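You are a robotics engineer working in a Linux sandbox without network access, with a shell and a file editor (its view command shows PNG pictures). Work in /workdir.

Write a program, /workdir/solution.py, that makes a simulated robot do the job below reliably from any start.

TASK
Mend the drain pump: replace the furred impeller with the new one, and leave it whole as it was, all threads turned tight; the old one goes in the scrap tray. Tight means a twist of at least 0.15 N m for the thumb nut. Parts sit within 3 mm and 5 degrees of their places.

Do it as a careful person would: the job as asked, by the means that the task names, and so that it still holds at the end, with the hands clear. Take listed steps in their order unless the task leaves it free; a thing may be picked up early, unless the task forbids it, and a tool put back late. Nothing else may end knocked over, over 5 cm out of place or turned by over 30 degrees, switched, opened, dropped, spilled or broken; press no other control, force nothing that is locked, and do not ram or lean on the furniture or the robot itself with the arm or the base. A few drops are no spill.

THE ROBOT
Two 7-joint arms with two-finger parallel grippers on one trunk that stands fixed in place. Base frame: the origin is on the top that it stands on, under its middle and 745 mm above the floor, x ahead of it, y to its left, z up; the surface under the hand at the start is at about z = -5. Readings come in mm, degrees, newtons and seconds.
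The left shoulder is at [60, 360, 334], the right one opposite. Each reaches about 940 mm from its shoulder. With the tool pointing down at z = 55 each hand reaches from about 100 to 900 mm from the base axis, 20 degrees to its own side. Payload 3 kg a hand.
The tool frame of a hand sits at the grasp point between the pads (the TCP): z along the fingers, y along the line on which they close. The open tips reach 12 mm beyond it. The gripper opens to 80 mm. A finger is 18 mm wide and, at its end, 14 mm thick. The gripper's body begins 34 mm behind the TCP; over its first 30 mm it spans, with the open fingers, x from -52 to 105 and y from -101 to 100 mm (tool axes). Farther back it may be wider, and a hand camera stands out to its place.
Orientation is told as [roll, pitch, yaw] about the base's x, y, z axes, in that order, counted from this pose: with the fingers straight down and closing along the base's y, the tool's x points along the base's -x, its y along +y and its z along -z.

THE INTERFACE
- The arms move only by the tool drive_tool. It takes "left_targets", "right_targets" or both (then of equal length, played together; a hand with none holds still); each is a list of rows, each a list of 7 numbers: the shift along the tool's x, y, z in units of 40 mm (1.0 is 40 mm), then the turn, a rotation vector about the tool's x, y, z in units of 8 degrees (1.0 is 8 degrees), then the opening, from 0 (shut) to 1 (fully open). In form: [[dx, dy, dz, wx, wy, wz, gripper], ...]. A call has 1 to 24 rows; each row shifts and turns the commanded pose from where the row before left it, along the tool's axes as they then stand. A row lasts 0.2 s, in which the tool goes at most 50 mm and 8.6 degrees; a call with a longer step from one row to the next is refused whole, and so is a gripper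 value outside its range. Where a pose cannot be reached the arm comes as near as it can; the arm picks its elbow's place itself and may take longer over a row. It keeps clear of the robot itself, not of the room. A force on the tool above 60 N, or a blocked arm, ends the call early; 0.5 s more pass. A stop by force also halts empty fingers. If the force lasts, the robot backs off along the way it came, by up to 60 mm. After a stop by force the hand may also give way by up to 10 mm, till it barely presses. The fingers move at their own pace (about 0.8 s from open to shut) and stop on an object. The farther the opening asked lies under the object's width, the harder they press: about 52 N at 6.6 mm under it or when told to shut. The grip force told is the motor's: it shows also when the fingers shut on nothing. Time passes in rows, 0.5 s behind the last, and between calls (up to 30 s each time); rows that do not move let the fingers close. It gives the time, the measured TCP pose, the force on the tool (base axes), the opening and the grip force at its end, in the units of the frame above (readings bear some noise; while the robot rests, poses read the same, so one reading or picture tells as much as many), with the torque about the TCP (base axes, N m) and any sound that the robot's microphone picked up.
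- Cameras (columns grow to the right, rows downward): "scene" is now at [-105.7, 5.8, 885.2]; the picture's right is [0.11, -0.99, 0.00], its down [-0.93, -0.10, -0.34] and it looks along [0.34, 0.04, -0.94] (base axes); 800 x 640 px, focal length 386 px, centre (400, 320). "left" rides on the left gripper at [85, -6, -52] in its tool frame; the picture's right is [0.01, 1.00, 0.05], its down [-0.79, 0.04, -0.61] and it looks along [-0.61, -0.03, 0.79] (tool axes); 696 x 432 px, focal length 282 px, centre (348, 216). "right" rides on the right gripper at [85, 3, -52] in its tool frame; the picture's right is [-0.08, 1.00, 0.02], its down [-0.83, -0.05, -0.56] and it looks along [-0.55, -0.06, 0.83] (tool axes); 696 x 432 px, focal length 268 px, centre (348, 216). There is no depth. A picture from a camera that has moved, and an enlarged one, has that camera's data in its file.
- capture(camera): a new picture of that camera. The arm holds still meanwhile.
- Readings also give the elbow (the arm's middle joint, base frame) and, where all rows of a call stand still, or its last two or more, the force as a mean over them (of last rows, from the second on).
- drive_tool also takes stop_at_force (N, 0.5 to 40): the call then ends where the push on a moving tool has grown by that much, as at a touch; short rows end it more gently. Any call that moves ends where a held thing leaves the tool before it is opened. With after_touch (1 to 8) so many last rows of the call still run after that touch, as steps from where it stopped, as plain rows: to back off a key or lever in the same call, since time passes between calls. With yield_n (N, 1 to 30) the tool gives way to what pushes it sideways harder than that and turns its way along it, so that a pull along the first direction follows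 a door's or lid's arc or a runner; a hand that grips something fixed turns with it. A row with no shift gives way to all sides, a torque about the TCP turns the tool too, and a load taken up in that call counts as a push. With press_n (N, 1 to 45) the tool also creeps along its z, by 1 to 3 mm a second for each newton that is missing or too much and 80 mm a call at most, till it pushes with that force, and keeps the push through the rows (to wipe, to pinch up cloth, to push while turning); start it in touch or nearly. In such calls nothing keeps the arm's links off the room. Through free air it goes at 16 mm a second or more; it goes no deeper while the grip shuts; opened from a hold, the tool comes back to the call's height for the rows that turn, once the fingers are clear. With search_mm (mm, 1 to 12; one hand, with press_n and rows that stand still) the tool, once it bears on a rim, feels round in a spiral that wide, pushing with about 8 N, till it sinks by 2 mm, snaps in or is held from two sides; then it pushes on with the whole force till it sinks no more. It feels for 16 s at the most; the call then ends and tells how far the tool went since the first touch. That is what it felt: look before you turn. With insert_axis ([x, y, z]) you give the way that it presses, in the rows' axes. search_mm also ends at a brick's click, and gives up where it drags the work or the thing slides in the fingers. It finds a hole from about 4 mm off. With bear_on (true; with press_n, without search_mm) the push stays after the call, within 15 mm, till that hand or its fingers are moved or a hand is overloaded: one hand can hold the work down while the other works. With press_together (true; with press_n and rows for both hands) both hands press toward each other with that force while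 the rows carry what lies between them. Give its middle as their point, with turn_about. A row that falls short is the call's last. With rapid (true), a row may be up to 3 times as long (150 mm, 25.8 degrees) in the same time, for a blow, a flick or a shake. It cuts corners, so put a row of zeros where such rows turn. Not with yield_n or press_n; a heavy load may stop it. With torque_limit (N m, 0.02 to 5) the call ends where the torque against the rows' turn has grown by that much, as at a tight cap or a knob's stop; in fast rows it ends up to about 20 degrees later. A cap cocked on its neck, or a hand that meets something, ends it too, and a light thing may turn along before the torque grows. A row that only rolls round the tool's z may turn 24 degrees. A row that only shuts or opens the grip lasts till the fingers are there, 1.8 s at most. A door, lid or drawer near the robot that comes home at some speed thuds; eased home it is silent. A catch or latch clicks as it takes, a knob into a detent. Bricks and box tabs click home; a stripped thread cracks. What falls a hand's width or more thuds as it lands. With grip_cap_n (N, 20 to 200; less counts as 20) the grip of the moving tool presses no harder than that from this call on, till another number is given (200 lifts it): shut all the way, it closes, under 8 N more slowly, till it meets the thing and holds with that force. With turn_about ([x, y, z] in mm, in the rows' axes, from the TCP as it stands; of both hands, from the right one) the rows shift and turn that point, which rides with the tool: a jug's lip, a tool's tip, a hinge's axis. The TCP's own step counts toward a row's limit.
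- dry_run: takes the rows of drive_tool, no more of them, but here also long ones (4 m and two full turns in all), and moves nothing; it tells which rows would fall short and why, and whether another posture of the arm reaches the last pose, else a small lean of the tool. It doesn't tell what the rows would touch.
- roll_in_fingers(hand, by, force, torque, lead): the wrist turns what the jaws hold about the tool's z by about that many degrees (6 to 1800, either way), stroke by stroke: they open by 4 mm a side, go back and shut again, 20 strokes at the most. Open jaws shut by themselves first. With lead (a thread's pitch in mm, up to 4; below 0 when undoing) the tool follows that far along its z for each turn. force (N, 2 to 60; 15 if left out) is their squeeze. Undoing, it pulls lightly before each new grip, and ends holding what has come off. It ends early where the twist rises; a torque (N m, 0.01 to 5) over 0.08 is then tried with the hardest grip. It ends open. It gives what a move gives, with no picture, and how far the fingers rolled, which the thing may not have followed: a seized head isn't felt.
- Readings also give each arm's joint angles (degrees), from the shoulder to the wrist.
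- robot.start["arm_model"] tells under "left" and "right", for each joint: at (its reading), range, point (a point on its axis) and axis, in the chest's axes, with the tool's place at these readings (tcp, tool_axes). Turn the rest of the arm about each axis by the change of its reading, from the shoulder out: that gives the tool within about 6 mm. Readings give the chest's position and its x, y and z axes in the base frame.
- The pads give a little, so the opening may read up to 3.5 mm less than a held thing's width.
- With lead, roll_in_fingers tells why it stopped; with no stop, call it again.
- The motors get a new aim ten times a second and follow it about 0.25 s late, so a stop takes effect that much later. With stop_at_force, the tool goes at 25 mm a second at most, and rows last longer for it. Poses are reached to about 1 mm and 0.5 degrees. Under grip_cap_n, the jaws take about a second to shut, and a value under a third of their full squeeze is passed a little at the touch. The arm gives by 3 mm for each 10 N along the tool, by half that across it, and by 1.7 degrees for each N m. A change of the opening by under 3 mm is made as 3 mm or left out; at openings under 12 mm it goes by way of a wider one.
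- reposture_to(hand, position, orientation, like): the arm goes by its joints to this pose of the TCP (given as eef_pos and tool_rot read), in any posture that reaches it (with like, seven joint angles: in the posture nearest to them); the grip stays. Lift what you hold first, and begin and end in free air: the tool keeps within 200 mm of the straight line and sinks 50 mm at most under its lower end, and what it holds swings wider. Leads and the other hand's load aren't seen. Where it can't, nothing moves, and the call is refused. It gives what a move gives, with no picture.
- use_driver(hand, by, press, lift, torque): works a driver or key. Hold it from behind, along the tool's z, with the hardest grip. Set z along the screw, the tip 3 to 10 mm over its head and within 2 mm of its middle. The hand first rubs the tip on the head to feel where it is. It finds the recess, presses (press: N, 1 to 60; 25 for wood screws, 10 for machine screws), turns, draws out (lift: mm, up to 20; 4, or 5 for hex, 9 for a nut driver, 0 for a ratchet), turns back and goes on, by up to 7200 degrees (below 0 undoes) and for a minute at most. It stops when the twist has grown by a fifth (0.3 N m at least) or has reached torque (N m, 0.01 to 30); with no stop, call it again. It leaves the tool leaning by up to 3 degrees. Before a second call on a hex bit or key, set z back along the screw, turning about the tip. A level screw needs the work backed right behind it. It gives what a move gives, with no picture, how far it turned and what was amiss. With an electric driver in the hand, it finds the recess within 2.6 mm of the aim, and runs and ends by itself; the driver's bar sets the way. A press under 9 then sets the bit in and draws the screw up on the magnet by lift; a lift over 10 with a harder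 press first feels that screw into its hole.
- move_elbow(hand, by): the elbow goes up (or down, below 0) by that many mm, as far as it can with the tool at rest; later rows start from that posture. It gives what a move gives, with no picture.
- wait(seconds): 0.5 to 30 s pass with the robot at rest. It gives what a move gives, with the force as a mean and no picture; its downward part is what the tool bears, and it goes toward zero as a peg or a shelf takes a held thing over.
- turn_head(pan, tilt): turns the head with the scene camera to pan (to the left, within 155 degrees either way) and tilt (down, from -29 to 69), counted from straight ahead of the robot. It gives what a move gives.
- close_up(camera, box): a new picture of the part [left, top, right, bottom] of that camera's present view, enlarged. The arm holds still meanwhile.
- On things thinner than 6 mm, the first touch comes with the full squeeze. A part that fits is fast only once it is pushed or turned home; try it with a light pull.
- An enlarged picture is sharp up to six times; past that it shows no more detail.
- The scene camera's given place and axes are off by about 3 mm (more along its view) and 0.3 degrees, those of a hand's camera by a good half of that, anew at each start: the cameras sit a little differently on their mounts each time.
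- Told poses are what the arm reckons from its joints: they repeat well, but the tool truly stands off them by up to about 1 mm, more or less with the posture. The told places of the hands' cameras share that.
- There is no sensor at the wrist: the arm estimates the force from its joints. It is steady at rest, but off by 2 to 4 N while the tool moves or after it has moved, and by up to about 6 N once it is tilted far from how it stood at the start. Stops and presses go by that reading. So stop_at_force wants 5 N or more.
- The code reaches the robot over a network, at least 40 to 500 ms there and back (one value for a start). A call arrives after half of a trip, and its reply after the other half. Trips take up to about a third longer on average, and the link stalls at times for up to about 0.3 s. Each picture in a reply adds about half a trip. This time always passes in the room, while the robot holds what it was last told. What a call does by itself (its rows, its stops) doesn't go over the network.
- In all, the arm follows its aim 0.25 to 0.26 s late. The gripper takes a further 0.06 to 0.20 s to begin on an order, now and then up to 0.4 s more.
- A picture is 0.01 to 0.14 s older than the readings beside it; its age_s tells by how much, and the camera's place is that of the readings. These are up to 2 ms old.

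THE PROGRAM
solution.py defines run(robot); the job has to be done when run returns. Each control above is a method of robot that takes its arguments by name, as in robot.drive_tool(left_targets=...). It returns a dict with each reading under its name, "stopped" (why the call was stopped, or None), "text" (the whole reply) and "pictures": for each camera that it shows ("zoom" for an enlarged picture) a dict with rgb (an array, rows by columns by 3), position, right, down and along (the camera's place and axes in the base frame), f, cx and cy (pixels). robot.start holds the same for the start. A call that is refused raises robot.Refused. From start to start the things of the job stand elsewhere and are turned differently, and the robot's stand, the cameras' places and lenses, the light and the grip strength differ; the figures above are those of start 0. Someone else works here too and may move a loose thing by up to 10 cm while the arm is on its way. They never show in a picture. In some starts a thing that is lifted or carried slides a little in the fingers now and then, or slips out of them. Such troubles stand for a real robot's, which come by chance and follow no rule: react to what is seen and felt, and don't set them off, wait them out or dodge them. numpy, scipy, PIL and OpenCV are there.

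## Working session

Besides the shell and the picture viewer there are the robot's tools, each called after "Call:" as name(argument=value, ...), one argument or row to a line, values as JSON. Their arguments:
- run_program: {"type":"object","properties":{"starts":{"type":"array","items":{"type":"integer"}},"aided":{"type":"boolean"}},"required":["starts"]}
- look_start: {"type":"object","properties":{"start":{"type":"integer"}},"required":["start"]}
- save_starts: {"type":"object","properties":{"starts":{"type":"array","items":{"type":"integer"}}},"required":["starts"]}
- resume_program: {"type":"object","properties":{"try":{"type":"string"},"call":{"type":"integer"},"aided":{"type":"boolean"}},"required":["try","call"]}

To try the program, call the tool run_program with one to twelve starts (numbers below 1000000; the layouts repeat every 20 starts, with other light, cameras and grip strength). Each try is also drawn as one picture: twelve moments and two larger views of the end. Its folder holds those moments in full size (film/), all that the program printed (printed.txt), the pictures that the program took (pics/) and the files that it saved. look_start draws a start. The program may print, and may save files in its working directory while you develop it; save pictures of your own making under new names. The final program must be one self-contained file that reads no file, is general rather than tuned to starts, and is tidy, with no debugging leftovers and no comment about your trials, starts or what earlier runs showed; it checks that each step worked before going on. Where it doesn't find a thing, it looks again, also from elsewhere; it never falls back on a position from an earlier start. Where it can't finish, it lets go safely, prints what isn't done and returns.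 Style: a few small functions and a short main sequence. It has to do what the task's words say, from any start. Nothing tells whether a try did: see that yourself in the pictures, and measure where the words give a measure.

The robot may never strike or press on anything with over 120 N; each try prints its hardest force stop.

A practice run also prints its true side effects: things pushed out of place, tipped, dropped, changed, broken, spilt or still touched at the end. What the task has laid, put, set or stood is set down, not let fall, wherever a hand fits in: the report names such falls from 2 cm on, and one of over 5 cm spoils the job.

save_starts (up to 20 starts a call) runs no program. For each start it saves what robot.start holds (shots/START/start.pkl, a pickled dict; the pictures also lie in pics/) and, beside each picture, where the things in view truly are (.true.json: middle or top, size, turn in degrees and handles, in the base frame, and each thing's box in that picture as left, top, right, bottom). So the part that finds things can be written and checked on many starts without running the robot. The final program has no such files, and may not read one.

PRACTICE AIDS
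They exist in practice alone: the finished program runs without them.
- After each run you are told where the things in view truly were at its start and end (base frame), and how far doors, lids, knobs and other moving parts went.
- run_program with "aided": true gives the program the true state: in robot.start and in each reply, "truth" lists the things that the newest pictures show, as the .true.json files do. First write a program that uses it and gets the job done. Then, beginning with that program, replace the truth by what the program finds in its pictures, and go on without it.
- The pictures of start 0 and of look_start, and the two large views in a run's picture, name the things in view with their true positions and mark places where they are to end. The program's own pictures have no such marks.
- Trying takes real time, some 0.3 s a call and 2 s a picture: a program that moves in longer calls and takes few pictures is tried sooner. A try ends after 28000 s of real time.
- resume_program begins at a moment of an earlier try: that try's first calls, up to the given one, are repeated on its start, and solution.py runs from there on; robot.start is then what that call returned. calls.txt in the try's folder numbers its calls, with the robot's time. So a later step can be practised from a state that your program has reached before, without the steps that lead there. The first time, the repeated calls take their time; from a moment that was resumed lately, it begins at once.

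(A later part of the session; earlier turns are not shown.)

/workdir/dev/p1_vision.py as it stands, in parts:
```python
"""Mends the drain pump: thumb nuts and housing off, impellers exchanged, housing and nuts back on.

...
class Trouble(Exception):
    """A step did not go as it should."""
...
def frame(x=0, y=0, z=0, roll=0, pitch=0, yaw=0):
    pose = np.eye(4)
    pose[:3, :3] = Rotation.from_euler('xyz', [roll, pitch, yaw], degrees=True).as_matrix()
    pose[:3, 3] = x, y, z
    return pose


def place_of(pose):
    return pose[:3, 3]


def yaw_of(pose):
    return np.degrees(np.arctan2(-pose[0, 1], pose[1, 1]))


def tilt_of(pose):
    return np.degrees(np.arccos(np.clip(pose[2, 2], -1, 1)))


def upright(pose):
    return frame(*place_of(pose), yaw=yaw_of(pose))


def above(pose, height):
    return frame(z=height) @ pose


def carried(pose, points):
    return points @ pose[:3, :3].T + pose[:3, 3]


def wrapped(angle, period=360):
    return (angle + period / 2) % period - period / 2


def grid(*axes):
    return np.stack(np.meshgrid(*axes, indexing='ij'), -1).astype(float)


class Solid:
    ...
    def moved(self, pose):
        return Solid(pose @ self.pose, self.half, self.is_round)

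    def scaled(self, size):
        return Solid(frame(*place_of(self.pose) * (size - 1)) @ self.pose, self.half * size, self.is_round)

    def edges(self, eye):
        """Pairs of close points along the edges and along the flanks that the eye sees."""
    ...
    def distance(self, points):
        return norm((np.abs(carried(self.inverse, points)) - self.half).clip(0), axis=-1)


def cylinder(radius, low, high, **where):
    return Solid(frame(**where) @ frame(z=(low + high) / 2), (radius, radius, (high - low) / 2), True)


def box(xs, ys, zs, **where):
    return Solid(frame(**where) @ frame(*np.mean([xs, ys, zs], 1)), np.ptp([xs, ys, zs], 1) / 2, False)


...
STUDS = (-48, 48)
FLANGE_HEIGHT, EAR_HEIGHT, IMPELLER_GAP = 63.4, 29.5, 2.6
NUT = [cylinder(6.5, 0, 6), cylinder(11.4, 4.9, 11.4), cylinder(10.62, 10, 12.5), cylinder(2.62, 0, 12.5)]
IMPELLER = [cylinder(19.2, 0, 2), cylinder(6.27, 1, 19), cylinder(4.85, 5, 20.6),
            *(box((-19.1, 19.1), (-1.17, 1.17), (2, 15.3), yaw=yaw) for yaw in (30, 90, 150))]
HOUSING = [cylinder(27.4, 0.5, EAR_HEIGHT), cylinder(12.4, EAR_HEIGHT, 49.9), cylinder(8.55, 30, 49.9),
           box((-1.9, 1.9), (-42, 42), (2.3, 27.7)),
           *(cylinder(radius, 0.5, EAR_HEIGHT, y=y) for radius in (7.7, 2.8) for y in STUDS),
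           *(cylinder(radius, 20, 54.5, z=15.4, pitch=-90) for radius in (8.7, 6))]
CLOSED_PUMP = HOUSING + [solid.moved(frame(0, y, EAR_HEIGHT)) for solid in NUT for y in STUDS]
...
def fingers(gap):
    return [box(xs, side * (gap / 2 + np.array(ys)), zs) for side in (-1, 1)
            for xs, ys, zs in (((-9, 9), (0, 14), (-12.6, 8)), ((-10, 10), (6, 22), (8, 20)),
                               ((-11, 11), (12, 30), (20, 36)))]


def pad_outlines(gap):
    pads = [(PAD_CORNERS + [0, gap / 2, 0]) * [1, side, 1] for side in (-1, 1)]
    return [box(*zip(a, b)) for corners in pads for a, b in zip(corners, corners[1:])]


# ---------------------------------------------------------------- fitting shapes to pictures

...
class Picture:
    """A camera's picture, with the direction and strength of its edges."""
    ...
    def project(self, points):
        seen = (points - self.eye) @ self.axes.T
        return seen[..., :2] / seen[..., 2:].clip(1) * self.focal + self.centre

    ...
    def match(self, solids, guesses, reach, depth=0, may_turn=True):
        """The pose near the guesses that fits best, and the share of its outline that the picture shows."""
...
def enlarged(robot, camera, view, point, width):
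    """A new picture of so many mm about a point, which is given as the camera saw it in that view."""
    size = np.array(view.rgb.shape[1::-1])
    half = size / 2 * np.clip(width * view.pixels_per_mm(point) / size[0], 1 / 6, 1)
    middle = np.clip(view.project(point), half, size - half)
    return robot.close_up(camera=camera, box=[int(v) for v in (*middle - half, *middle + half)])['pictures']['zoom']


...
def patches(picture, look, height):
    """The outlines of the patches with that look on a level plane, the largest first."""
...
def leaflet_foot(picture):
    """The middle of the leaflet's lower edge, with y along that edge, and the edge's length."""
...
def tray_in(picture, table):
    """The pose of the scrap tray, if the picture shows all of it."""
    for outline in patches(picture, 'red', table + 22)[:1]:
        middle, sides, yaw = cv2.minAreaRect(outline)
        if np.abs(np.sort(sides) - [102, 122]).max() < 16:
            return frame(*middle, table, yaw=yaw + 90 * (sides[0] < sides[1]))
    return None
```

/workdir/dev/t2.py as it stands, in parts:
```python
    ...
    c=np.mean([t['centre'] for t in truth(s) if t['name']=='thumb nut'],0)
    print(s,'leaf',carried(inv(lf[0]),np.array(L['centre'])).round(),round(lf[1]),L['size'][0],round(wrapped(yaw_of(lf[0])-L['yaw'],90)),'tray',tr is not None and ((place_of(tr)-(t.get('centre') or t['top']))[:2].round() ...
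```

```bash
cd /workdir/dev && cat > p2_hand.py <<'E'


# ---------------------------------------------------------------- one hand

TOOL_AXES = np.array([-1, 1, -1])
GRIPPER_BODY = [box((-105, 52), (-101, 101), (34, 64)), box((-115, 65), (-105, 105), (64, 260))]
WRIST_MIDDLE = -45
RESTING_POSTURE = [60, -32, -50, 122, -25, 80, 20]


class Hand:
    """An arm with its gripper and camera."""

    def __init__(self, robot, name):
        self.robot, self.name, self.reply = robot, name, robot.start
        self.side = 1 if name == 'left' else -1
        self.shoulder = np.array([60, 360 * self.side])
        self.resting_pose, self.is_resting = frame(520, 380 * self.side, 430), False
        self.aim, self.opening = self.pose, self.gap
        self.first_pose, self.first_view = self.pose, Picture(robot.start['pictures'][name])
        self.camera_error = None

    def reading(self, key):
        return self.reply[f'{self.name}_{key}']

    @property
    def pose(self):
        return frame(*self.reading('eef_pos'), *self.reading('tool_rot'))

    @property
    def gap(self):
        return self.reading('finger_gap')

    def bearing(self, pose):
        ahead, aside = place_of(pose)[:2] - self.shoulder
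        return np.degrees(np.arctan2(aside, ahead))

    def wrist_at(self, pose):
        """Roughly the last joint's angle with the hand at that pose."""
        return WRIST_MIDDLE + wrapped(self.side * (yaw_of(pose) - self.bearing(pose)) - WRIST_MIDDLE)

    def suits(self, pose):
        return abs(self.wrist_at(pose) - WRIST_MIDDLE) < 140 and norm(place_of(pose)[:2] - self.shoulder) > 250

    def track(self, poses, step, turn=8):
        """Poses from the present aim through the given ones, turning the way that the wrist allows."""
        def coordinates(pose, yaw_near):
            roll, pitch, yaw = Rotation.from_matrix(pose[:3, :3]).as_euler('xyz', degrees=True)
            return np.r_[place_of(pose), roll, pitch, yaw_near + wrapped(yaw - yaw_near)]

        points = [coordinates(self.aim, self.bearing(self.aim) + self.side * self.reading('joint angles')[6])]
        for pose in poses:
            goal = coordinates(pose, points[-1][5])
            if abs(goal[5] - points[-1][5]) > 15:
                goal = coordinates(pose, self.bearing(pose) + self.side * WRIST_MIDDLE)
            change = np.abs(goal - points[-1])
            count = int(max(norm(change[:3]) / step, change[3:].sum() / turn)) + 1
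            points.extend(np.linspace(points[-1], goal, count + 1)[1:])
        return [frame(*point) for point in points]

    def rows(self, track):
        steps = [inv(a) @ b for a, b in zip(track, track[1:])]
        return [np.r_[place_of(step) * TOOL_AXES / 40,
                      Rotation.from_matrix(step[:3, :3]).as_rotvec(degrees=True) * TOOL_AXES / 8,
                      min(self.opening / 80, 1)].tolist() for step in steps]

    def can_reach(self, poses):
        rows = self.rows(self.track(poses, step=400, turn=60))
        try:
            return self.robot.dry_run(**{f'{self.name}_targets': rows})['text'].startswith('every row is in reach')
        except self.robot.Refused:
            return False

    def act(self, control, **arguments):
        """Runs one of the robot's own routines with this hand and tells why it stopped."""
        self.reply = getattr(self.robot, control)(hand=self.name, **arguments)
        self.aim = self.pose
        return self.reply['stopped'] or ''

    def drive(self, track, **options):
        """Follows a track; tells whether a touch that was asked for ended it."""
        self.is_resting = False
        self.reply = self.robot.drive_tool(**{f'{self.name}_targets': self.rows(track)}, **options)
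        stopped = self.reply['stopped'] or ('out of reach' if 'out of reach' in self.reply['text'] else '')
        lag = place_of(self.pose) - place_of(track[-1])
        twist = Rotation.from_matrix((inv(track[-1]) @ self.pose)[:3, :3]).as_rotvec(degrees=True)
        settled = frame(*lag * 0.4) @ track[-1] @ frame(0, 0, 0, *twist * 0.4)
        self.aim = self.pose if stopped or 'press_n' in options else settled
        if stopped and 'as was asked' not in stopped and 'search_mm' not in options:
            raise Trouble(stopped.split(';')[0])
        return bool(stopped)

    def move(self, pose, step=35, **options):
        track = self.track([pose], step)
        return any(self.drive(track[first:first + 25], **options) for first in range(0, len(track) - 1, 24))

    def grip(self, opening):
        self.opening = opening
        self.drive([self.aim] * 2)

    def press(self, force, **options):
        self.drive([self.aim] * 14, press_n=force, **options)

    def picture(self, point, width):
        pose = self.pose
        shot = enlarged(self.robot, self.name, self.first_view, carried(self.first_pose @ inv(pose), point), width)
        if self.camera_error is None:
            return Picture(shot)
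        return Picture(shot, pose[:3, :3] @ self.camera_error, [solid.moved(pose) for solid in fingers(self.gap)])

    def calibrate(self):
        """Finds where the camera truly sits from how it sees the finger pads."""
        self.grip(20)
        pads, score = self.picture(place_of(self.pose), 130).match(pad_outlines(self.gap), [self.pose], 8, 8, False)
        if score < 0.7:
            raise Trouble(f'the {self.name} camera does not make out the fingers')
        self.camera_error = -place_of(inv(self.pose) @ pads)
E
cat > p3_job.py <<'E'


# ---------------------------------------------------------------- the bench: what is where, and the ways between

SURE = 0.58
TRAY = [box((-60, 60), (-50, 50), (0, 25))]
MOTOR = [box((-70, 55), (-70, 70), (-FLANGE_HEIGHT, -58)), box((-28, 58), (-28, 28), (-58, -6)),
         cylinder(28, -6, 0), box((-7, 7), (-56, 56), (-6, 0)), *(cylinder(2.3, 0, 41, y=y) for y in STUDS)]


def points_of(solids, pose):
    return carried(pose, np.concatenate([solid.edges(np.zeros(3))[::3, 0] for solid in solids]))


class Part:
    """A loose part: its shape, how it is gripped, where it is and where it sits in the pump."""

    def __init__(self, name, solids, size, look, symmetry, width, grip_height, travel, seat):
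        self.name, self.look, self.symmetry = name, look, symmetry
        self.solids = [solid.scaled(size) for solid in solids]
        self.points = points_of(self.solids, frame())
        self.middle = np.array([0, 0, self.points[:, 2].max() / 2])
        self.radius = norm(self.points - self.middle, axis=1).max()
        self.width, self.grip_height, self.travel = width * size, grip_height, travel * size
        self.seat = self.pose = seat

    @property
    def centre(self):
        return carried(self.pose, self.middle)

    def is_engaged(self):
        """Whether it is on its shaft or studs, all the way down or not."""
        x, y, z = place_of(inv(self.seat) @ self.pose)
        return np.hypot(x, y) < 2.5 and -3 < z < self.travel and tilt_of(self.pose) < 10

    def height(self):
        return self.pose[2, 3] - self.seat[2, 3]


class Bench:
    """Knows where things are, and moves the hands among them."""

    def __init__(self, robot):
        self.robot, self.hands = robot, [Hand(robot, 'right'), Hand(robot, 'left')]
        self.hand, self.held, self.hold = self.hands[0], None, None
        self.table, self.size, self.scene_error = 0, 1, np.zeros(3)
        self.pump = self.tray = self.leaflet = None
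        self.parts = []

    def obstacles(self, but=None):
        foot, length = self.leaflet
        half = max(length, 460) - length / 2
        sheet = grid(0, np.arange(-half, half, 12), np.arange(0, 360, 12)).reshape(-1, 3)
        clouds = [carried(foot @ frame(pitch=36), sheet), points_of(MOTOR, self.pump), points_of(TRAY, self.tray)]
        clouds += [carried(part.pose, part.points) for part in self.parts
                   if part not in (but, self.held) and part.pose is not None]
        return np.concatenate(clouds)

    def is_clear(self, poses, opening, margin, but=None):
        solids = GRIPPER_BODY + fingers(opening)
        if self.held:
            solids += [solid.moved(inv(self.hold)) for solid in self.held.solids]
        cloud = self.obstacles(but)
        return all(solid.moved(pose).distance(cloud).min() > margin for pose in poses for solid in solids)

    def travel(self, goal):
        """Up, across at the least height that clears everything, and down."""
        hand = self.hand
        if norm(place_of(inv(hand.aim) @ goal)[:2]) > 6 or abs(wrapped(yaw_of(goal) - yaw_of(hand.aim))) > 6:
            for level in range(40, 440, 20):
                corners = [above(pose, max(0, level - pose[2, 3])) for pose in (hand.aim, goal)]
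                if self.is_clear(hand.track(corners, 20)[len(hand.track(corners[:1], 20)):], hand.gap, 14):
                    break
            for corner in corners:
                if not any(np.allclose(corner, other, atol=1e-3) for other in (hand.aim, goal)):
                    hand.move(corner)
        hand.move(goal)

    def rest(self):
        """Takes the arms aside, out of each other's way and out of the head's view."""
        for hand in self.hands:
            if not hand.is_resting:
                hand.move(above(hand.aim, hand.resting_pose[2, 3] - hand.aim[2, 3]))
                hand.move(hand.resting_pose, step=45)
                hand.act('reposture_to', position=place_of(hand.resting_pose).tolist(), orientation=[0, 0, 0],
                         like=RESTING_POSTURE)
                hand.is_resting = True

    def use(self, hand):
        if hand is not self.hand:
            self.rest()
            self.hand = hand
        if hand.is_resting:
            hand.move(frame(330, 0, 400, yaw=-60 * hand.side), step=45)
        if hand.camera_error is None:
            hand.calibrate()

    def choose(self, options, opening, but=None):
        """The handiest of the options, each a cost and some hand poses, that a hand can reach with room to spare."""
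        for hand in [self.hand] if self.held else self.hands:
            ranked = sorted(((cost + sum(abs(hand.wrist_at(pose)) for pose in poses), poses)
                             for cost, poses in options if all(map(hand.suits, poses))), key=lambda entry: entry[0])
            for poses in itertools.islice((p for _, p in ranked if self.is_clear(p, opening, 3, but)), 40):
                self.use(hand)
                if hand.can_reach([stop for pose in poses for stop in (above(pose, 130), pose, above(pose, 130))]):
                    return poses
        return None

    def free_spots(self, part):
        """Places on the table with room for the part and the hand, each with a cost."""
        spots = grid(np.arange(160, 540, 20), np.arange(-340, 360, 20), self.table).reshape(-1, 3)
        cloud = self.obstacles(but=part)
        room = np.where(cloud[:, 2] > self.table + 40, 125, 45 + 1.3 * part.radius)
        free = (norm(spots[:, None, :2] - cloud[:, :2], axis=2) > room).all(1) & (norm(spots, axis=1) > 210)
        for hand in self.hands:
            free &= norm(spots[:, :2] - hand.shoulder, axis=1) > 270
        costs = norm(spots - place_of(self.pump), axis=1)
        return [(costs[i], frame(*spots[i])) for i in np.argsort(costs) if free[i]][:24:3]

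    # ------------------------------------------------------------ looking

    def overview(self, pan=0, point=(290, 0, 0), width=1150):
        self.rest()
        self.robot.turn_head(pan=pan, tilt=66)
        view = Picture(self.robot.capture(camera='scene')['pictures']['scene'])
        return Picture(enlarged(self.robot, 'scene', view, np.array(point), width), self.scene_error)

    def spots(self, picture, look, height, largest):
        """The middles of the patches with that look, leaving out what is printed on the leaflet."""
        foot, length = self.leaflet
        for outline in patches(picture, look, height):
            middle, radius = cv2.minEnclosingCircle(outline)
            spot = np.r_[middle, height]
            on_table = picture.eye + (spot - picture.eye) * (picture.eye[2] - self.table) / (picture.eye[2] - height)
            behind, aside, _ = carried(inv(foot), on_table)
            if radius < largest and (behind < 5 or abs(aside) > length / 2 + behind / 2):
                yield spot

    def survey(self):
        """Finds leaflet, tray and pump from the head."""
        for pan in (0, 20, -20):
            picture = self.overview(pan)
            self.leaflet, self.tray = leaflet_foot(picture), tray_in(picture, self.table)
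            if self.leaflet is None or self.tray is None:
                continue
            for a, b in itertools.combinations(self.spots(picture, 'brass', 100, 60), 2):
                if 55 < norm(a - b) < 115:
                    middle = (a + b) / 2 - [0, 0, 42]
                    guesses = [frame(*middle, yaw=yaw) for yaw in range(0, 360, 6)]
                    self.pump, score = self.overview(pan, middle, 250).match(CLOSED_PUMP, guesses, 24, may_turn=False)
                    if score > 0.45:
                        return
        raise Trouble('the head camera does not show pump, tray and leaflet')

    def measure_pump(self):
        """Two views from the hand give the pump's place and size, and with them the table's height."""
        eyes, rays, middle = [], [], carried(self.pump, np.array([-10, 0, 25]))
        self.use(self.hands[0])
        self.hand.grip(80)
        for aside in (-50, 50):
            self.travel(frame(*middle + [10, aside, 85], yaw=10))
            picture = self.hand.picture(middle, 230)
            pose, score = picture.match(CLOSED_PUMP, [self.pump @ frame(yaw=yaw) for yaw in (-8, -4, 0, 4, 8)], 24, 16)
            if score < SURE:
                raise Trouble('the hand camera does not make out the pump')
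            eyes.append(picture.eye)
            rays.append(place_of(pose) - picture.eye)
        self.size = norm(eyes[0] - eyes[1]) / norm(rays[0] - rays[1])
        pump = frame(*np.mean(eyes, 0) + self.size * np.mean(rays, 0), yaw=yaw_of(pose))
        shift = place_of(pump) - place_of(self.pump)
        self.pump, self.table = pump, pump[2, 3] - FLANGE_HEIGHT * self.size
        self.scene_error = self.scene_error + shift
        self.tray = frame(*(place_of(self.tray) + shift)[:2], self.table, yaw=yaw_of(self.tray))

    def view_from_above(self, point, heights=(65, 100, 150), but=None):
        options = [(2 * (height + back), [frame(*point, yaw=yaw) @ frame(-back, 0, height)])
                   for height in heights for back in (0, 60) for yaw in range(0, 360, 30)]
        chosen = self.choose(options, 80, but)
        if chosen:
            self.travel(chosen[0])
        return bool(chosen)

    def sees(self, part, guesses, reach, depth):
        """Takes a close picture of the part; notes its pose if it is near one of the guesses."""
        picture = self.hand.picture(carried(guesses[0], part.middle), 3.2 * (part.radius + reach) + 15)
        pose, score = picture.match(part.solids, guesses, reach, depth)
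        if score > SURE:
            part.pose = pose
        return score > SURE

    def check(self, part):
        if not self.sees(part, [part.pose @ frame(yaw=yaw) for yaw in (0, -5, 5)], 8, 8):
            raise Trouble(f'the {part.name} is not where it should be')

    def whereabouts(self, part):
        """Where to look for a part: where it was, then wherever the cameras show something like it."""
        if part.pose is not None:
            yield part.centre
        height = self.table + part.middle[2]
        others = [other.centre for other in self.parts if other is not part and other.pose is not None]
        for spot in self.spots(self.overview(), part.look, height, part.radius + 15):
            if all(norm(spot - other) > 15 for other in others) and norm(spot - place_of(self.pump)) > 95:
                yield spot

    def find(self, part):
        for spot in self.whereabouts(part):
            if self.view_from_above(spot):
                self.hand.grip(80)
                guesses = [frame(*spot - part.middle, yaw=yaw) for yaw in range(0, part.symmetry, 6)]
                if self.sees(part, guesses, 20, 8):
                    return
        part.pose = None
        raise Trouble(f'the {part.name} is not to be seen')

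    def find_tray(self):
        if self.view_from_above(place_of(self.tray), heights=(190, 240)):
            tray = tray_in(self.hand.picture(place_of(self.tray), 600), self.table)
            if tray is not None:
                self.tray = tray
                return
        tray = tray_in(self.overview(), self.table)
        if tray is None:
            raise Trouble('the scrap tray is not to be seen')
        self.tray = tray


# ---------------------------------------------------------------- handling

PITCH, TIGHT = 0.7, 0.26
SPARE_OPENING = 11


def plan_carry(bench, part, goals):
    """A hold on the part, and the pose among the goals to which that hold can bring it."""
    turns = [frame(yaw=yaw) for yaw in range(0, 360, part.symmetry)]
    holds = [frame(z=part.grip_height, yaw=yaw) for yaw in range(0, part.symmetry, 180)]
    options = [(cost, [upright(part.pose) @ first @ hold, goal @ last @ hold])
               for cost, goal in goals for hold in holds for first in turns for last in turns]
    chosen = bench.choose(options, part.width + SPARE_OPENING, but=part)
    if not chosen:
        raise Trouble(f'no hand has room to move the {part.name}')
    hold = inv(upright(part.pose)) @ chosen[0]
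    return hold, chosen[1] @ inv(hold)


def reach_round(bench, part, hold):
    """Brings the open fingers down on either side of the part, looking again on the way."""
    hand = bench.hand
    bench.travel(above(upright(part.pose) @ hold, 35))
    hand.grip(part.width + SPARE_OPENING)
    bench.check(part)
    hand.move(above(upright(part.pose) @ hold, 25))
    if hand.move(upright(part.pose) @ hold, step=4, stop_at_force=10):
        raise Trouble(f'the fingers met something by the {part.name}')
    bench.check(part)


def turn_nut(bench, nut, way, torque):
    """Some strokes on a nut that lies between the open fingers; tells why they ended."""
    hand = bench.hand
    hand.move(frame(*place_of(nut.pose), yaw=yaw_of(hand.aim)) @ frame(z=nut.grip_height), step=2)
    why = hand.act('roll_in_fingers', by=1800 * way, force=30, lead=PITCH * way, torque=torque)
    hand.opening = 0 if 'come off' in why else hand.gap
    bench.check(nut)
    return why


def pick(bench, part, goals):
    """Takes the part up, unscrewing it if need be; gives the pose to which it can be carried."""
    hold, target = plan_carry(bench, part, goals)
    hand = bench.hand
    reach_round(bench, part, hold)
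    lift = part.travel - part.height() + 10 if part.is_engaged() else 20
    if part.name == 'thumb nut' and part.is_engaged():
        if not any('come off' in turn_nut(bench, part, -1, 1.0) for _ in range(8)):
            raise Trouble('the thumb nut does not come off')
    else:
        hand.grip(0)
    if abs(hand.gap + 1.2 - part.width) > 3:
        raise Trouble(f'the fingers did not close squarely on the {part.name}')
    if part.name == 'thumb nut':
        part.pose = frame(*place_of(part.pose), yaw=yaw_of(hand.pose @ inv(hold)))
    bench.held, bench.hold = part, inv(part.pose) @ hand.pose
    hand.move(above(hand.aim, lift), step=4)
    check_hold(bench)
    return target


def check_hold(bench):
    """Looks at how the part now lies in the fingers."""
    part, hand = bench.held, bench.hand
    guesses = [hand.pose @ frame(pitch=pitch, yaw=yaw) @ inv(bench.hold)
               for pitch in (0, -6, 6, -14, 14, -24, 24) for yaw in (0, -6, 6)]
    if hand.gap < 3 or not bench.sees(part, guesses, 8, 10):
        raise Trouble(f'the {part.name} is not in the fingers as it was')
    bench.hold = inv(part.pose) @ hand.pose


def lower(bench, target, start):
    """Lines the held part up so far above its target, then lowers it till it touches."""
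    part, hand, over = bench.held, bench.hand, above(target, start)
    bench.travel(above(over, 15) @ bench.hold)
    for _ in range(4):
        check_hold(bench)
        if norm(place_of(inv(over) @ part.pose)) < 0.6 and tilt_of(part.pose) < 1.5:
            break
        hand.move(over @ bench.hold, step=8)
    hand.move(above(hand.aim, target[2, 3] - 4 - (hand.pose @ inv(bench.hold))[2, 3]), step=2, stop_at_force=7)
    part.pose = hand.pose @ inv(bench.hold)


def release(bench):
    hand, bench.held = bench.hand, None
    hand.grip(hand.gap + SPARE_OPENING)
    hand.move(hand.aim @ frame(z=35), step=15)


def set_down(bench, target):
    part = bench.held
    lower(bench, target, 10)
    if part.pose[2, 3] - target[2, 3] > 4:
        raise Trouble(f'the {part.name} met something on its way down')
    release(bench)
    bench.check(part)


def free_hand(bench):
    """After a mishap: sets down what is still held, opens the fingers and rises."""
    hand, part = bench.hand, bench.held
    if part and hand.gap > 3:
        try:
            hand.move(above(hand.aim, 50), step=8)
            options = [(cost, [spot @ frame(yaw=yaw) @ bench.hold])
                       for cost, spot in bench.free_spots(part) for yaw in range(0, 360, 60)]
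            for pose in bench.choose(options, part.width + SPARE_OPENING) or []:
                return set_down(bench, pose @ inv(bench.hold))
        except (Trouble, bench.robot.Refused) as trouble:
            print(f'while setting the {part.name} down: {trouble}')
        if bench.held and hand.gap > 3:
            hand.move(above(hand.aim, bench.table - hand.aim[2, 3]), step=4, stop_at_force=7)
            part.pose = hand.pose @ inv(bench.hold)
    release(bench)


# ---------------------------------------------------------------- the steps of the repair

def get_to_know(bench):
    bench.survey()
    bench.measure_pump()


def list_parts(bench):
    size, pump = bench.size, bench.pump
    nuts = [Part('thumb nut', NUT, size, 'brass', symmetry=30, width=22.4, grip_height=15, travel=11.5,
                 seat=pump @ frame(0, y * size, EAR_HEIGHT * size)) for y in STUDS]
    housing = Part('housing', HOUSING, size, 'rugged', symmetry=360, width=25.2, grip_height=EAR_HEIGHT * size + 14.3,
                   travel=41, seat=pump)
    old, new = [Part(name, IMPELLER, size, look, symmetry=60, width=38.3, grip_height=15.5, travel=15.5,
                     seat=pump @ frame(z=IMPELLER_GAP * size))
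                for name, look in (('furred impeller', 'brass'), ('new impeller', 'blue'))]
    new.pose = None
    bench.parts = [*nuts, housing, old, new]
    return nuts, housing, old, new


def lay_aside(bench, part):
    bench.find(part)
    set_down(bench, pick(bench, part, bench.free_spots(part)))


def scrap(bench, impeller):
    def places():
        return [(3 * abs(x), bench.tray @ frame(x, 0, 4, yaw=yaw)) for x in (0, -15, 15) for yaw in (0, 30)]

    bench.find_tray()
    bench.find(impeller)
    pick(bench, impeller, places())
    bench.find_tray()
    options = [(cost, [place @ frame(yaw=yaw) @ bench.hold]) for cost, place in places() for yaw in range(0, 360, 60)]
    chosen = bench.choose(options, impeller.width + SPARE_OPENING)
    if not chosen:
        raise Trouble('the scrap tray is out of this hand\'s reach')
    set_down(bench, chosen[0] @ inv(bench.hold))
    bench.find_tray()
    if TRAY[0].moved(bench.tray).distance(impeller.centre) > 0:
        raise Trouble('the furred impeller is not in the tray')


def put_on(bench, part):
    """Sets a part on its shaft or studs, still holding it."""
    lower(bench, pick(bench, part, [(0, part.seat)]), part.travel + 5)
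    if part.height() > part.travel - 2.5:
        bench.hand.press(10, search_mm=3)
        check_hold(bench)
    if not part.is_engaged():
        raise Trouble(f'the {part.name} does not go on')


def fit_impeller(bench, impeller):
    bench.find(impeller)
    put_on(bench, impeller)
    bench.hand.press(45)
    impeller.pose = frame(*place_of(impeller.seat), yaw=yaw_of(impeller.pose))
    release(bench)
    bench.check(impeller)
    if not impeller.is_engaged() or impeller.height() > 1.5:
        raise Trouble('the new impeller is not home')


def fit_housing(bench, housing):
    bench.find(housing)
    put_on(bench, housing)
    if housing.height() > 1.5:
        bench.hand.press(15)
    release(bench)
    bench.check(housing)
    if not housing.is_engaged() or housing.height() > 1.5:
        raise Trouble('the housing is not down on its seat')


def fit_nut(bench, nut):
    bench.find(nut)
    if not nut.is_engaged():
        put_on(bench, nut)
        release(bench)
    reach_round(bench, nut, plan_carry(bench, nut, [(0, nut.seat)])[0])
    if not any('torque asked for' in turn_nut(bench, nut, 1, TIGHT) for _ in range(8)):
        raise Trouble('the thumb nut does not get tight')
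    release(bench)
    if not nut.is_engaged() or nut.height() > 1.5:
        raise Trouble('the thumb nut sticks above the housing')


def persist(bench, step, *arguments):
    """Does a step, beginning it anew with a free hand whenever something goes wrong."""
    for attempts_left in reversed(range(5)):
        try:
            return step(bench, *arguments)
        except (Trouble, bench.robot.Refused) as trouble:
            print(f'{step.__name__}: {trouble}')
            free_hand(bench)
            if not attempts_left:
                raise


def run(robot):
    bench = Bench(robot)
    persist(bench, get_to_know)
    nuts, housing, old, new = list_parts(bench)
    steps = [(Bench.find, new), (lay_aside, nuts[0]), (lay_aside, nuts[1]), (lay_aside, housing), (scrap, old),
             (fit_impeller, new), (fit_housing, housing), (fit_nut, nuts[0]), (fit_nut, nuts[1])]
    for step, part in steps:
        persist(bench, step, part)
    bench.rest()
E
cat > debug.py <<'E'


# ======================= practice instrumentation (not part of the final program)
import time as _time, traceback as _tb, builtins as _bi, pickle as _pk
_S = dict(t=0, n=0, truth=[], calls=0, t0=_time.time())
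def _f(v, d=1): return '[' + ' '.join(f'{x:.{d}f}' for x in np.ravel(v)) + ']'
def _p(T): return _f(place_of(T)) + f'y{yaw_of(T):.1f}t{tilt_of(T):.1f}'
def _log(*a):
    with open('log.txt', 'a') as f: _bi.print(f"{_S['calls']}|{_S['t']:.0f}", *a, file=f)
def print(*a): _log('!!', *a); _bi.print(*a)
class _Spy:
    def __init__(s, r): s._r = r; s.start = r.start; s.Refused = r.Refused
    def __getattr__(s, k):
        def call(**kw):
            try: r = getattr(s._r, k)(**kw)
            except s.Refused as e: _log('REFUSED', k, str(e)[:200]); raise
            finally: _S['calls'] += 1
            _S['t'] = r.get('time_s', _S['t'])
            if k in ('close_up', 'capture'): _S['truth'] = r.get('truth') or []; return r
            if k == 'dry_run':
                if not r['text'].startswith('every'): _log('  dry', r['text'][:130].replace('\n', ' '))
                return r
            h = kw.get('hand') or ('left' if 'left_targets' in kw else 'right')
            o = {a: b for a, b in kw.items() if a in ('stop_at_force', 'press_n', 'search_mm', 'by', 'torque_limit')}
            _log('   ' if not (o or r['stopped']) else ' *', k[:5], h[0], o or '', _f(r[h + '_eef_pos']), _f(r[h + '_tool_rot']), 'F' + _f(r[h + '_ft_force'], 0),
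                 'Tz', r[h + '_ft_torque'][2], 'gap', r[h + '_finger_gap'], 'j' + _f(r[h + '_joint angles'], 0), (r['stopped'] or '').split(';')[0][:70], r.get('fingers rolled', ''),
                 *[l[:200] for l in r['text'].split('\n') if 'reach' in l or 'sound' in l or 'heard' in l])
            return r
        return call
_match = Picture.match
def _m(s, solids, guesses, *a, **k):
    t = _time.time(); pose, sc = _match(s, solids, guesses, *a, **k); _S['n'] += 1
    im = s.rgb.astype('u1')[..., ::-1].copy()
    for u, v in s.project(s.outline(solids, pose)[0]).clip(-99, 2000): cv2.circle(im, (int(u * 16), int(v * 16)), 14, (0, 255, 0), -1, cv2.LINE_AA, 4)
    cv2.putText(im, f'{sc:.2f}', (600, 24), 0, .8, (0, 255, 255), 2); cv2.imwrite(f"m{_S['n']:03d}.jpg", im)
    T = sorted([t for t in _S['truth'] if 'centre' in t], key=lambda t: norm(np.array(t['centre']) - place_of(pose) - [0, 0, 10]))[:1]
    _log(f" m{_S['n']}", _S.pop('who', len(solids)), f'{sc:.2f}', _p(pose), 'd' + _f(place_of(pose) - place_of(guesses[0])), *[f"TRUE {t['name'][:7]}{_f(t['centre'], 0)}t{t['tilt']}" for t in T])
    return pose, sc
Picture.match = _m
_sees = Bench.sees
def _se(s, part, *a, **k): _S['who'] = part.name[:7] + ('(held)' if s.held is part else ''); return _sees(s, part, *a, **k)
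Bench.sees = _se
_persist = persist
def persist(bench, step, *a):
    _log('==', step.__name__, *[x.name + ' seat ' + _p(x.seat) for x in a], f'k={bench.size:.4f} table={bench.table:.1f} real={_time.time() - _S["t0"]:.0f}')
    return _persist(bench, step, *a)
_run = run
def run(robot):
    try: _run(_Spy(robot)); _log('== END', f'real={_time.time() - _S["t0"]:.0f}')
    except Exception: _log('CRASH', _tb.format_exc()); _bi.print('CRASH', _tb.format_exc()[-300:])
E
cat > build.sh <<'E'
#!/bin/bash
# build.sh [final]
cd /workdir/dev; cat p1_vision.py p2_hand.py p3_job.py > main.py
if [ "$1" = final ]; then cp main.py ../solution.py; else cat main.py debug.py $1 > ../solution.py; fi
python3 -c "import sys; sys.path.insert(0,'/workdir'); import solution" && wc -l ../solution.py
E
chmod +x build.sh; ./build.sh
```

```text
899 ../solution.py
```

Call:
run_program(
  starts=[10,16,19],
  aided=true,
)

```text
start 10: the program ran to its end; ended at 94 s after 73 calls; force stops 0; side effects: none; picture: runs/014_start10/film.png
truly, at the start (base frame, mm): new impeller middle [379.0, -89.0, 7.0], turned 17.0 degrees; pump housing middle [304.0, 64.0, 84.0], turned -84.0 degrees; thumb nut middle [313.0, 113.0, 95.0], turned 120.0 degrees; thumb nut middle [322.0, 18.0, 96.0], turned -142.0 degrees; scrap tray top [259.0, -141.0, 1.0], turned -53.0 degrees; leaflet middle [569.0, 73.0, 137.0], turned -81.0 degrees
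truly, at the end (base frame, mm): new impeller middle [379.0, -89.0, 7.0], turned 17.0 degrees; pump housing middle [304.0, 64.0, 84.0], turned -84.0 degrees; thumb nut middle [313.0, 113.0, 95.0], turned 120.0 degrees; thumb nut middle [322.0, 18.0, 96.0], turned -142.0 degrees; furred impeller middle [317.0, 65.0, 72.0], turned -84.0 degrees; scrap tray top [259.0, -141.0, 1.0], turned -53.0 degrees; leaflet middle [569.0, 73.0, 137.0], turned -81.0 degrees
get_to_know: the right camera does not make out the fingers
get_to_know: the right camera does not make out the fingers
get_to_know: the right camera does not make out the fingers
get_to_know: the right camera does not make out the fingers
get_to_know: the right camera does not make out the fingers
CRASH 0])
    ~~~~~~~~^^^^^^^^^^^^^^^
  File "solution.py", line 491, in use
    hand.calibrate()
    ~~~~~~~~~~~~~~^^
  File "solution.py", line 394, in calibrate
    raise Trouble(f'the {self.name} camera does not make out the fingers')
<run_path>.Trouble: the right camera does not make out the fingers

start 16: the program ran to its end; ended at 113 s after 73 calls; force stops 0; side effects: none; picture: runs/014_start16/film.png
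truly, at the start (base frame, mm): new impeller middle [208.0, -44.0, 2.0], turned 92.0 degrees; pump housing middle [276.0, 81.0, 79.0], turned -93.0 degrees; thumb nut middle [293.0, 128.0, 90.0], turned 1.0 degrees; thumb nut middle [287.0, 33.0, 90.0], turned 18.0 degrees; scrap tray top [320.0, -155.0, -4.0], turned 128.0 degrees; leaflet middle [578.0, 53.0, 133.0], turned -91.0 degrees; scrap tray middle [320.0, -155.0, 4.0], turned 128.0 degrees
truly, at the end (base frame, mm): new impeller middle [208.0, -44.0, 2.0], turned 92.0 degrees; pump housing middle [276.0, 81.0, 79.0], turned -93.0 degrees; thumb nut middle [293.0, 128.0, 90.0], turned 1.0 degrees; thumb nut middle [287.0, 33.0, 90.0], turned 18.0 degrees; furred impeller middle [290.0, 81.0, 67.0], turned -93.0 degrees; scrap tray top [320.0, -155.0, -4.0], turned 128.0 degrees; leaflet middle [578.0, 53.0, 133.0], turned -91.0 degrees
get_to_know: the right camera does not make out the fingers
get_to_know: the right camera does not make out the fingers
get_to_know: the right camera does not make out the fingers
get_to_know: the right camera does not make out the fingers
get_to_know: the right camera does not make out the fingers
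CRASH 0])
    ~~~~~~~~^^^^^^^^^^^^^^^
  File "solution.py", line 491, in use
    hand.calibrate()
    ~~~~~~~~~~~~~~^^
  File "solution.py", line 394, in calibrate
    raise Trouble(f'the {self.name} camera does not make out the fingers')
<run_path>.Trouble: the right camera does not make out the fingers

start 19: the program ran to its end; ended at 425 s after 93 calls; force stops 0; side effects: dp nut0 is still touched; picture: runs/014_start19/film.png
truly, at the start (base frame, mm): new impeller middle [152.0, -76.0, 3.0], turned -101.0 degrees; pump housing middle [231.0, 77.0, 80.0], turned -97.0 degrees; thumb nut middle [249.0, 122.0, 92.0], turned -148.0 degrees; thumb nut middle [238.0, 29.0, 90.0], turned -97.0 degrees; scrap tray top [282.0, -162.0, -3.0], turned -50.0 degrees; leaflet middle [503.0, 118.0, 123.0], turned -77.0 degrees; scrap tray middle [282.0, -162.0, 6.0], turned -50.0 degrees
truly, at the end (base frame, mm): new impeller middle [152.0, -76.0, 3.0], turned -101.0 degrees; pump housing middle [231.0, 77.0, 80.0], turned -97.0 degrees; thumb nut middle [351.0, -306.0, 61.0], turned 145.0 degrees; thumb nut middle [381.0, -240.0, -1.0], turned -151.0 degrees; scrap tray top [282.0, -162.0, -3.0], turned -50.0 degrees; scrap tray middle [282.0, -162.0, 6.0], turned -50.0 degrees; leaflet middle [503.0, 118.0, 123.0], turned -77.0 degrees
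lay_aside: out of reach
while setting the thumb nut down: out of reach
CRASH ], **options) for first in range(0, len(track) - 1, 24))
               ~~~~~~~~~~^^^^^^^^^^^^^^^^^^^^^^^^^^^^^^^^^^^^
  File "solution.py", line 368, in drive
    raise Trouble(stopped.split(';')[0])
<run_path>.Trouble: stopped in row 2 (right hand): the arm was blocked (arm near the robot's body)
```

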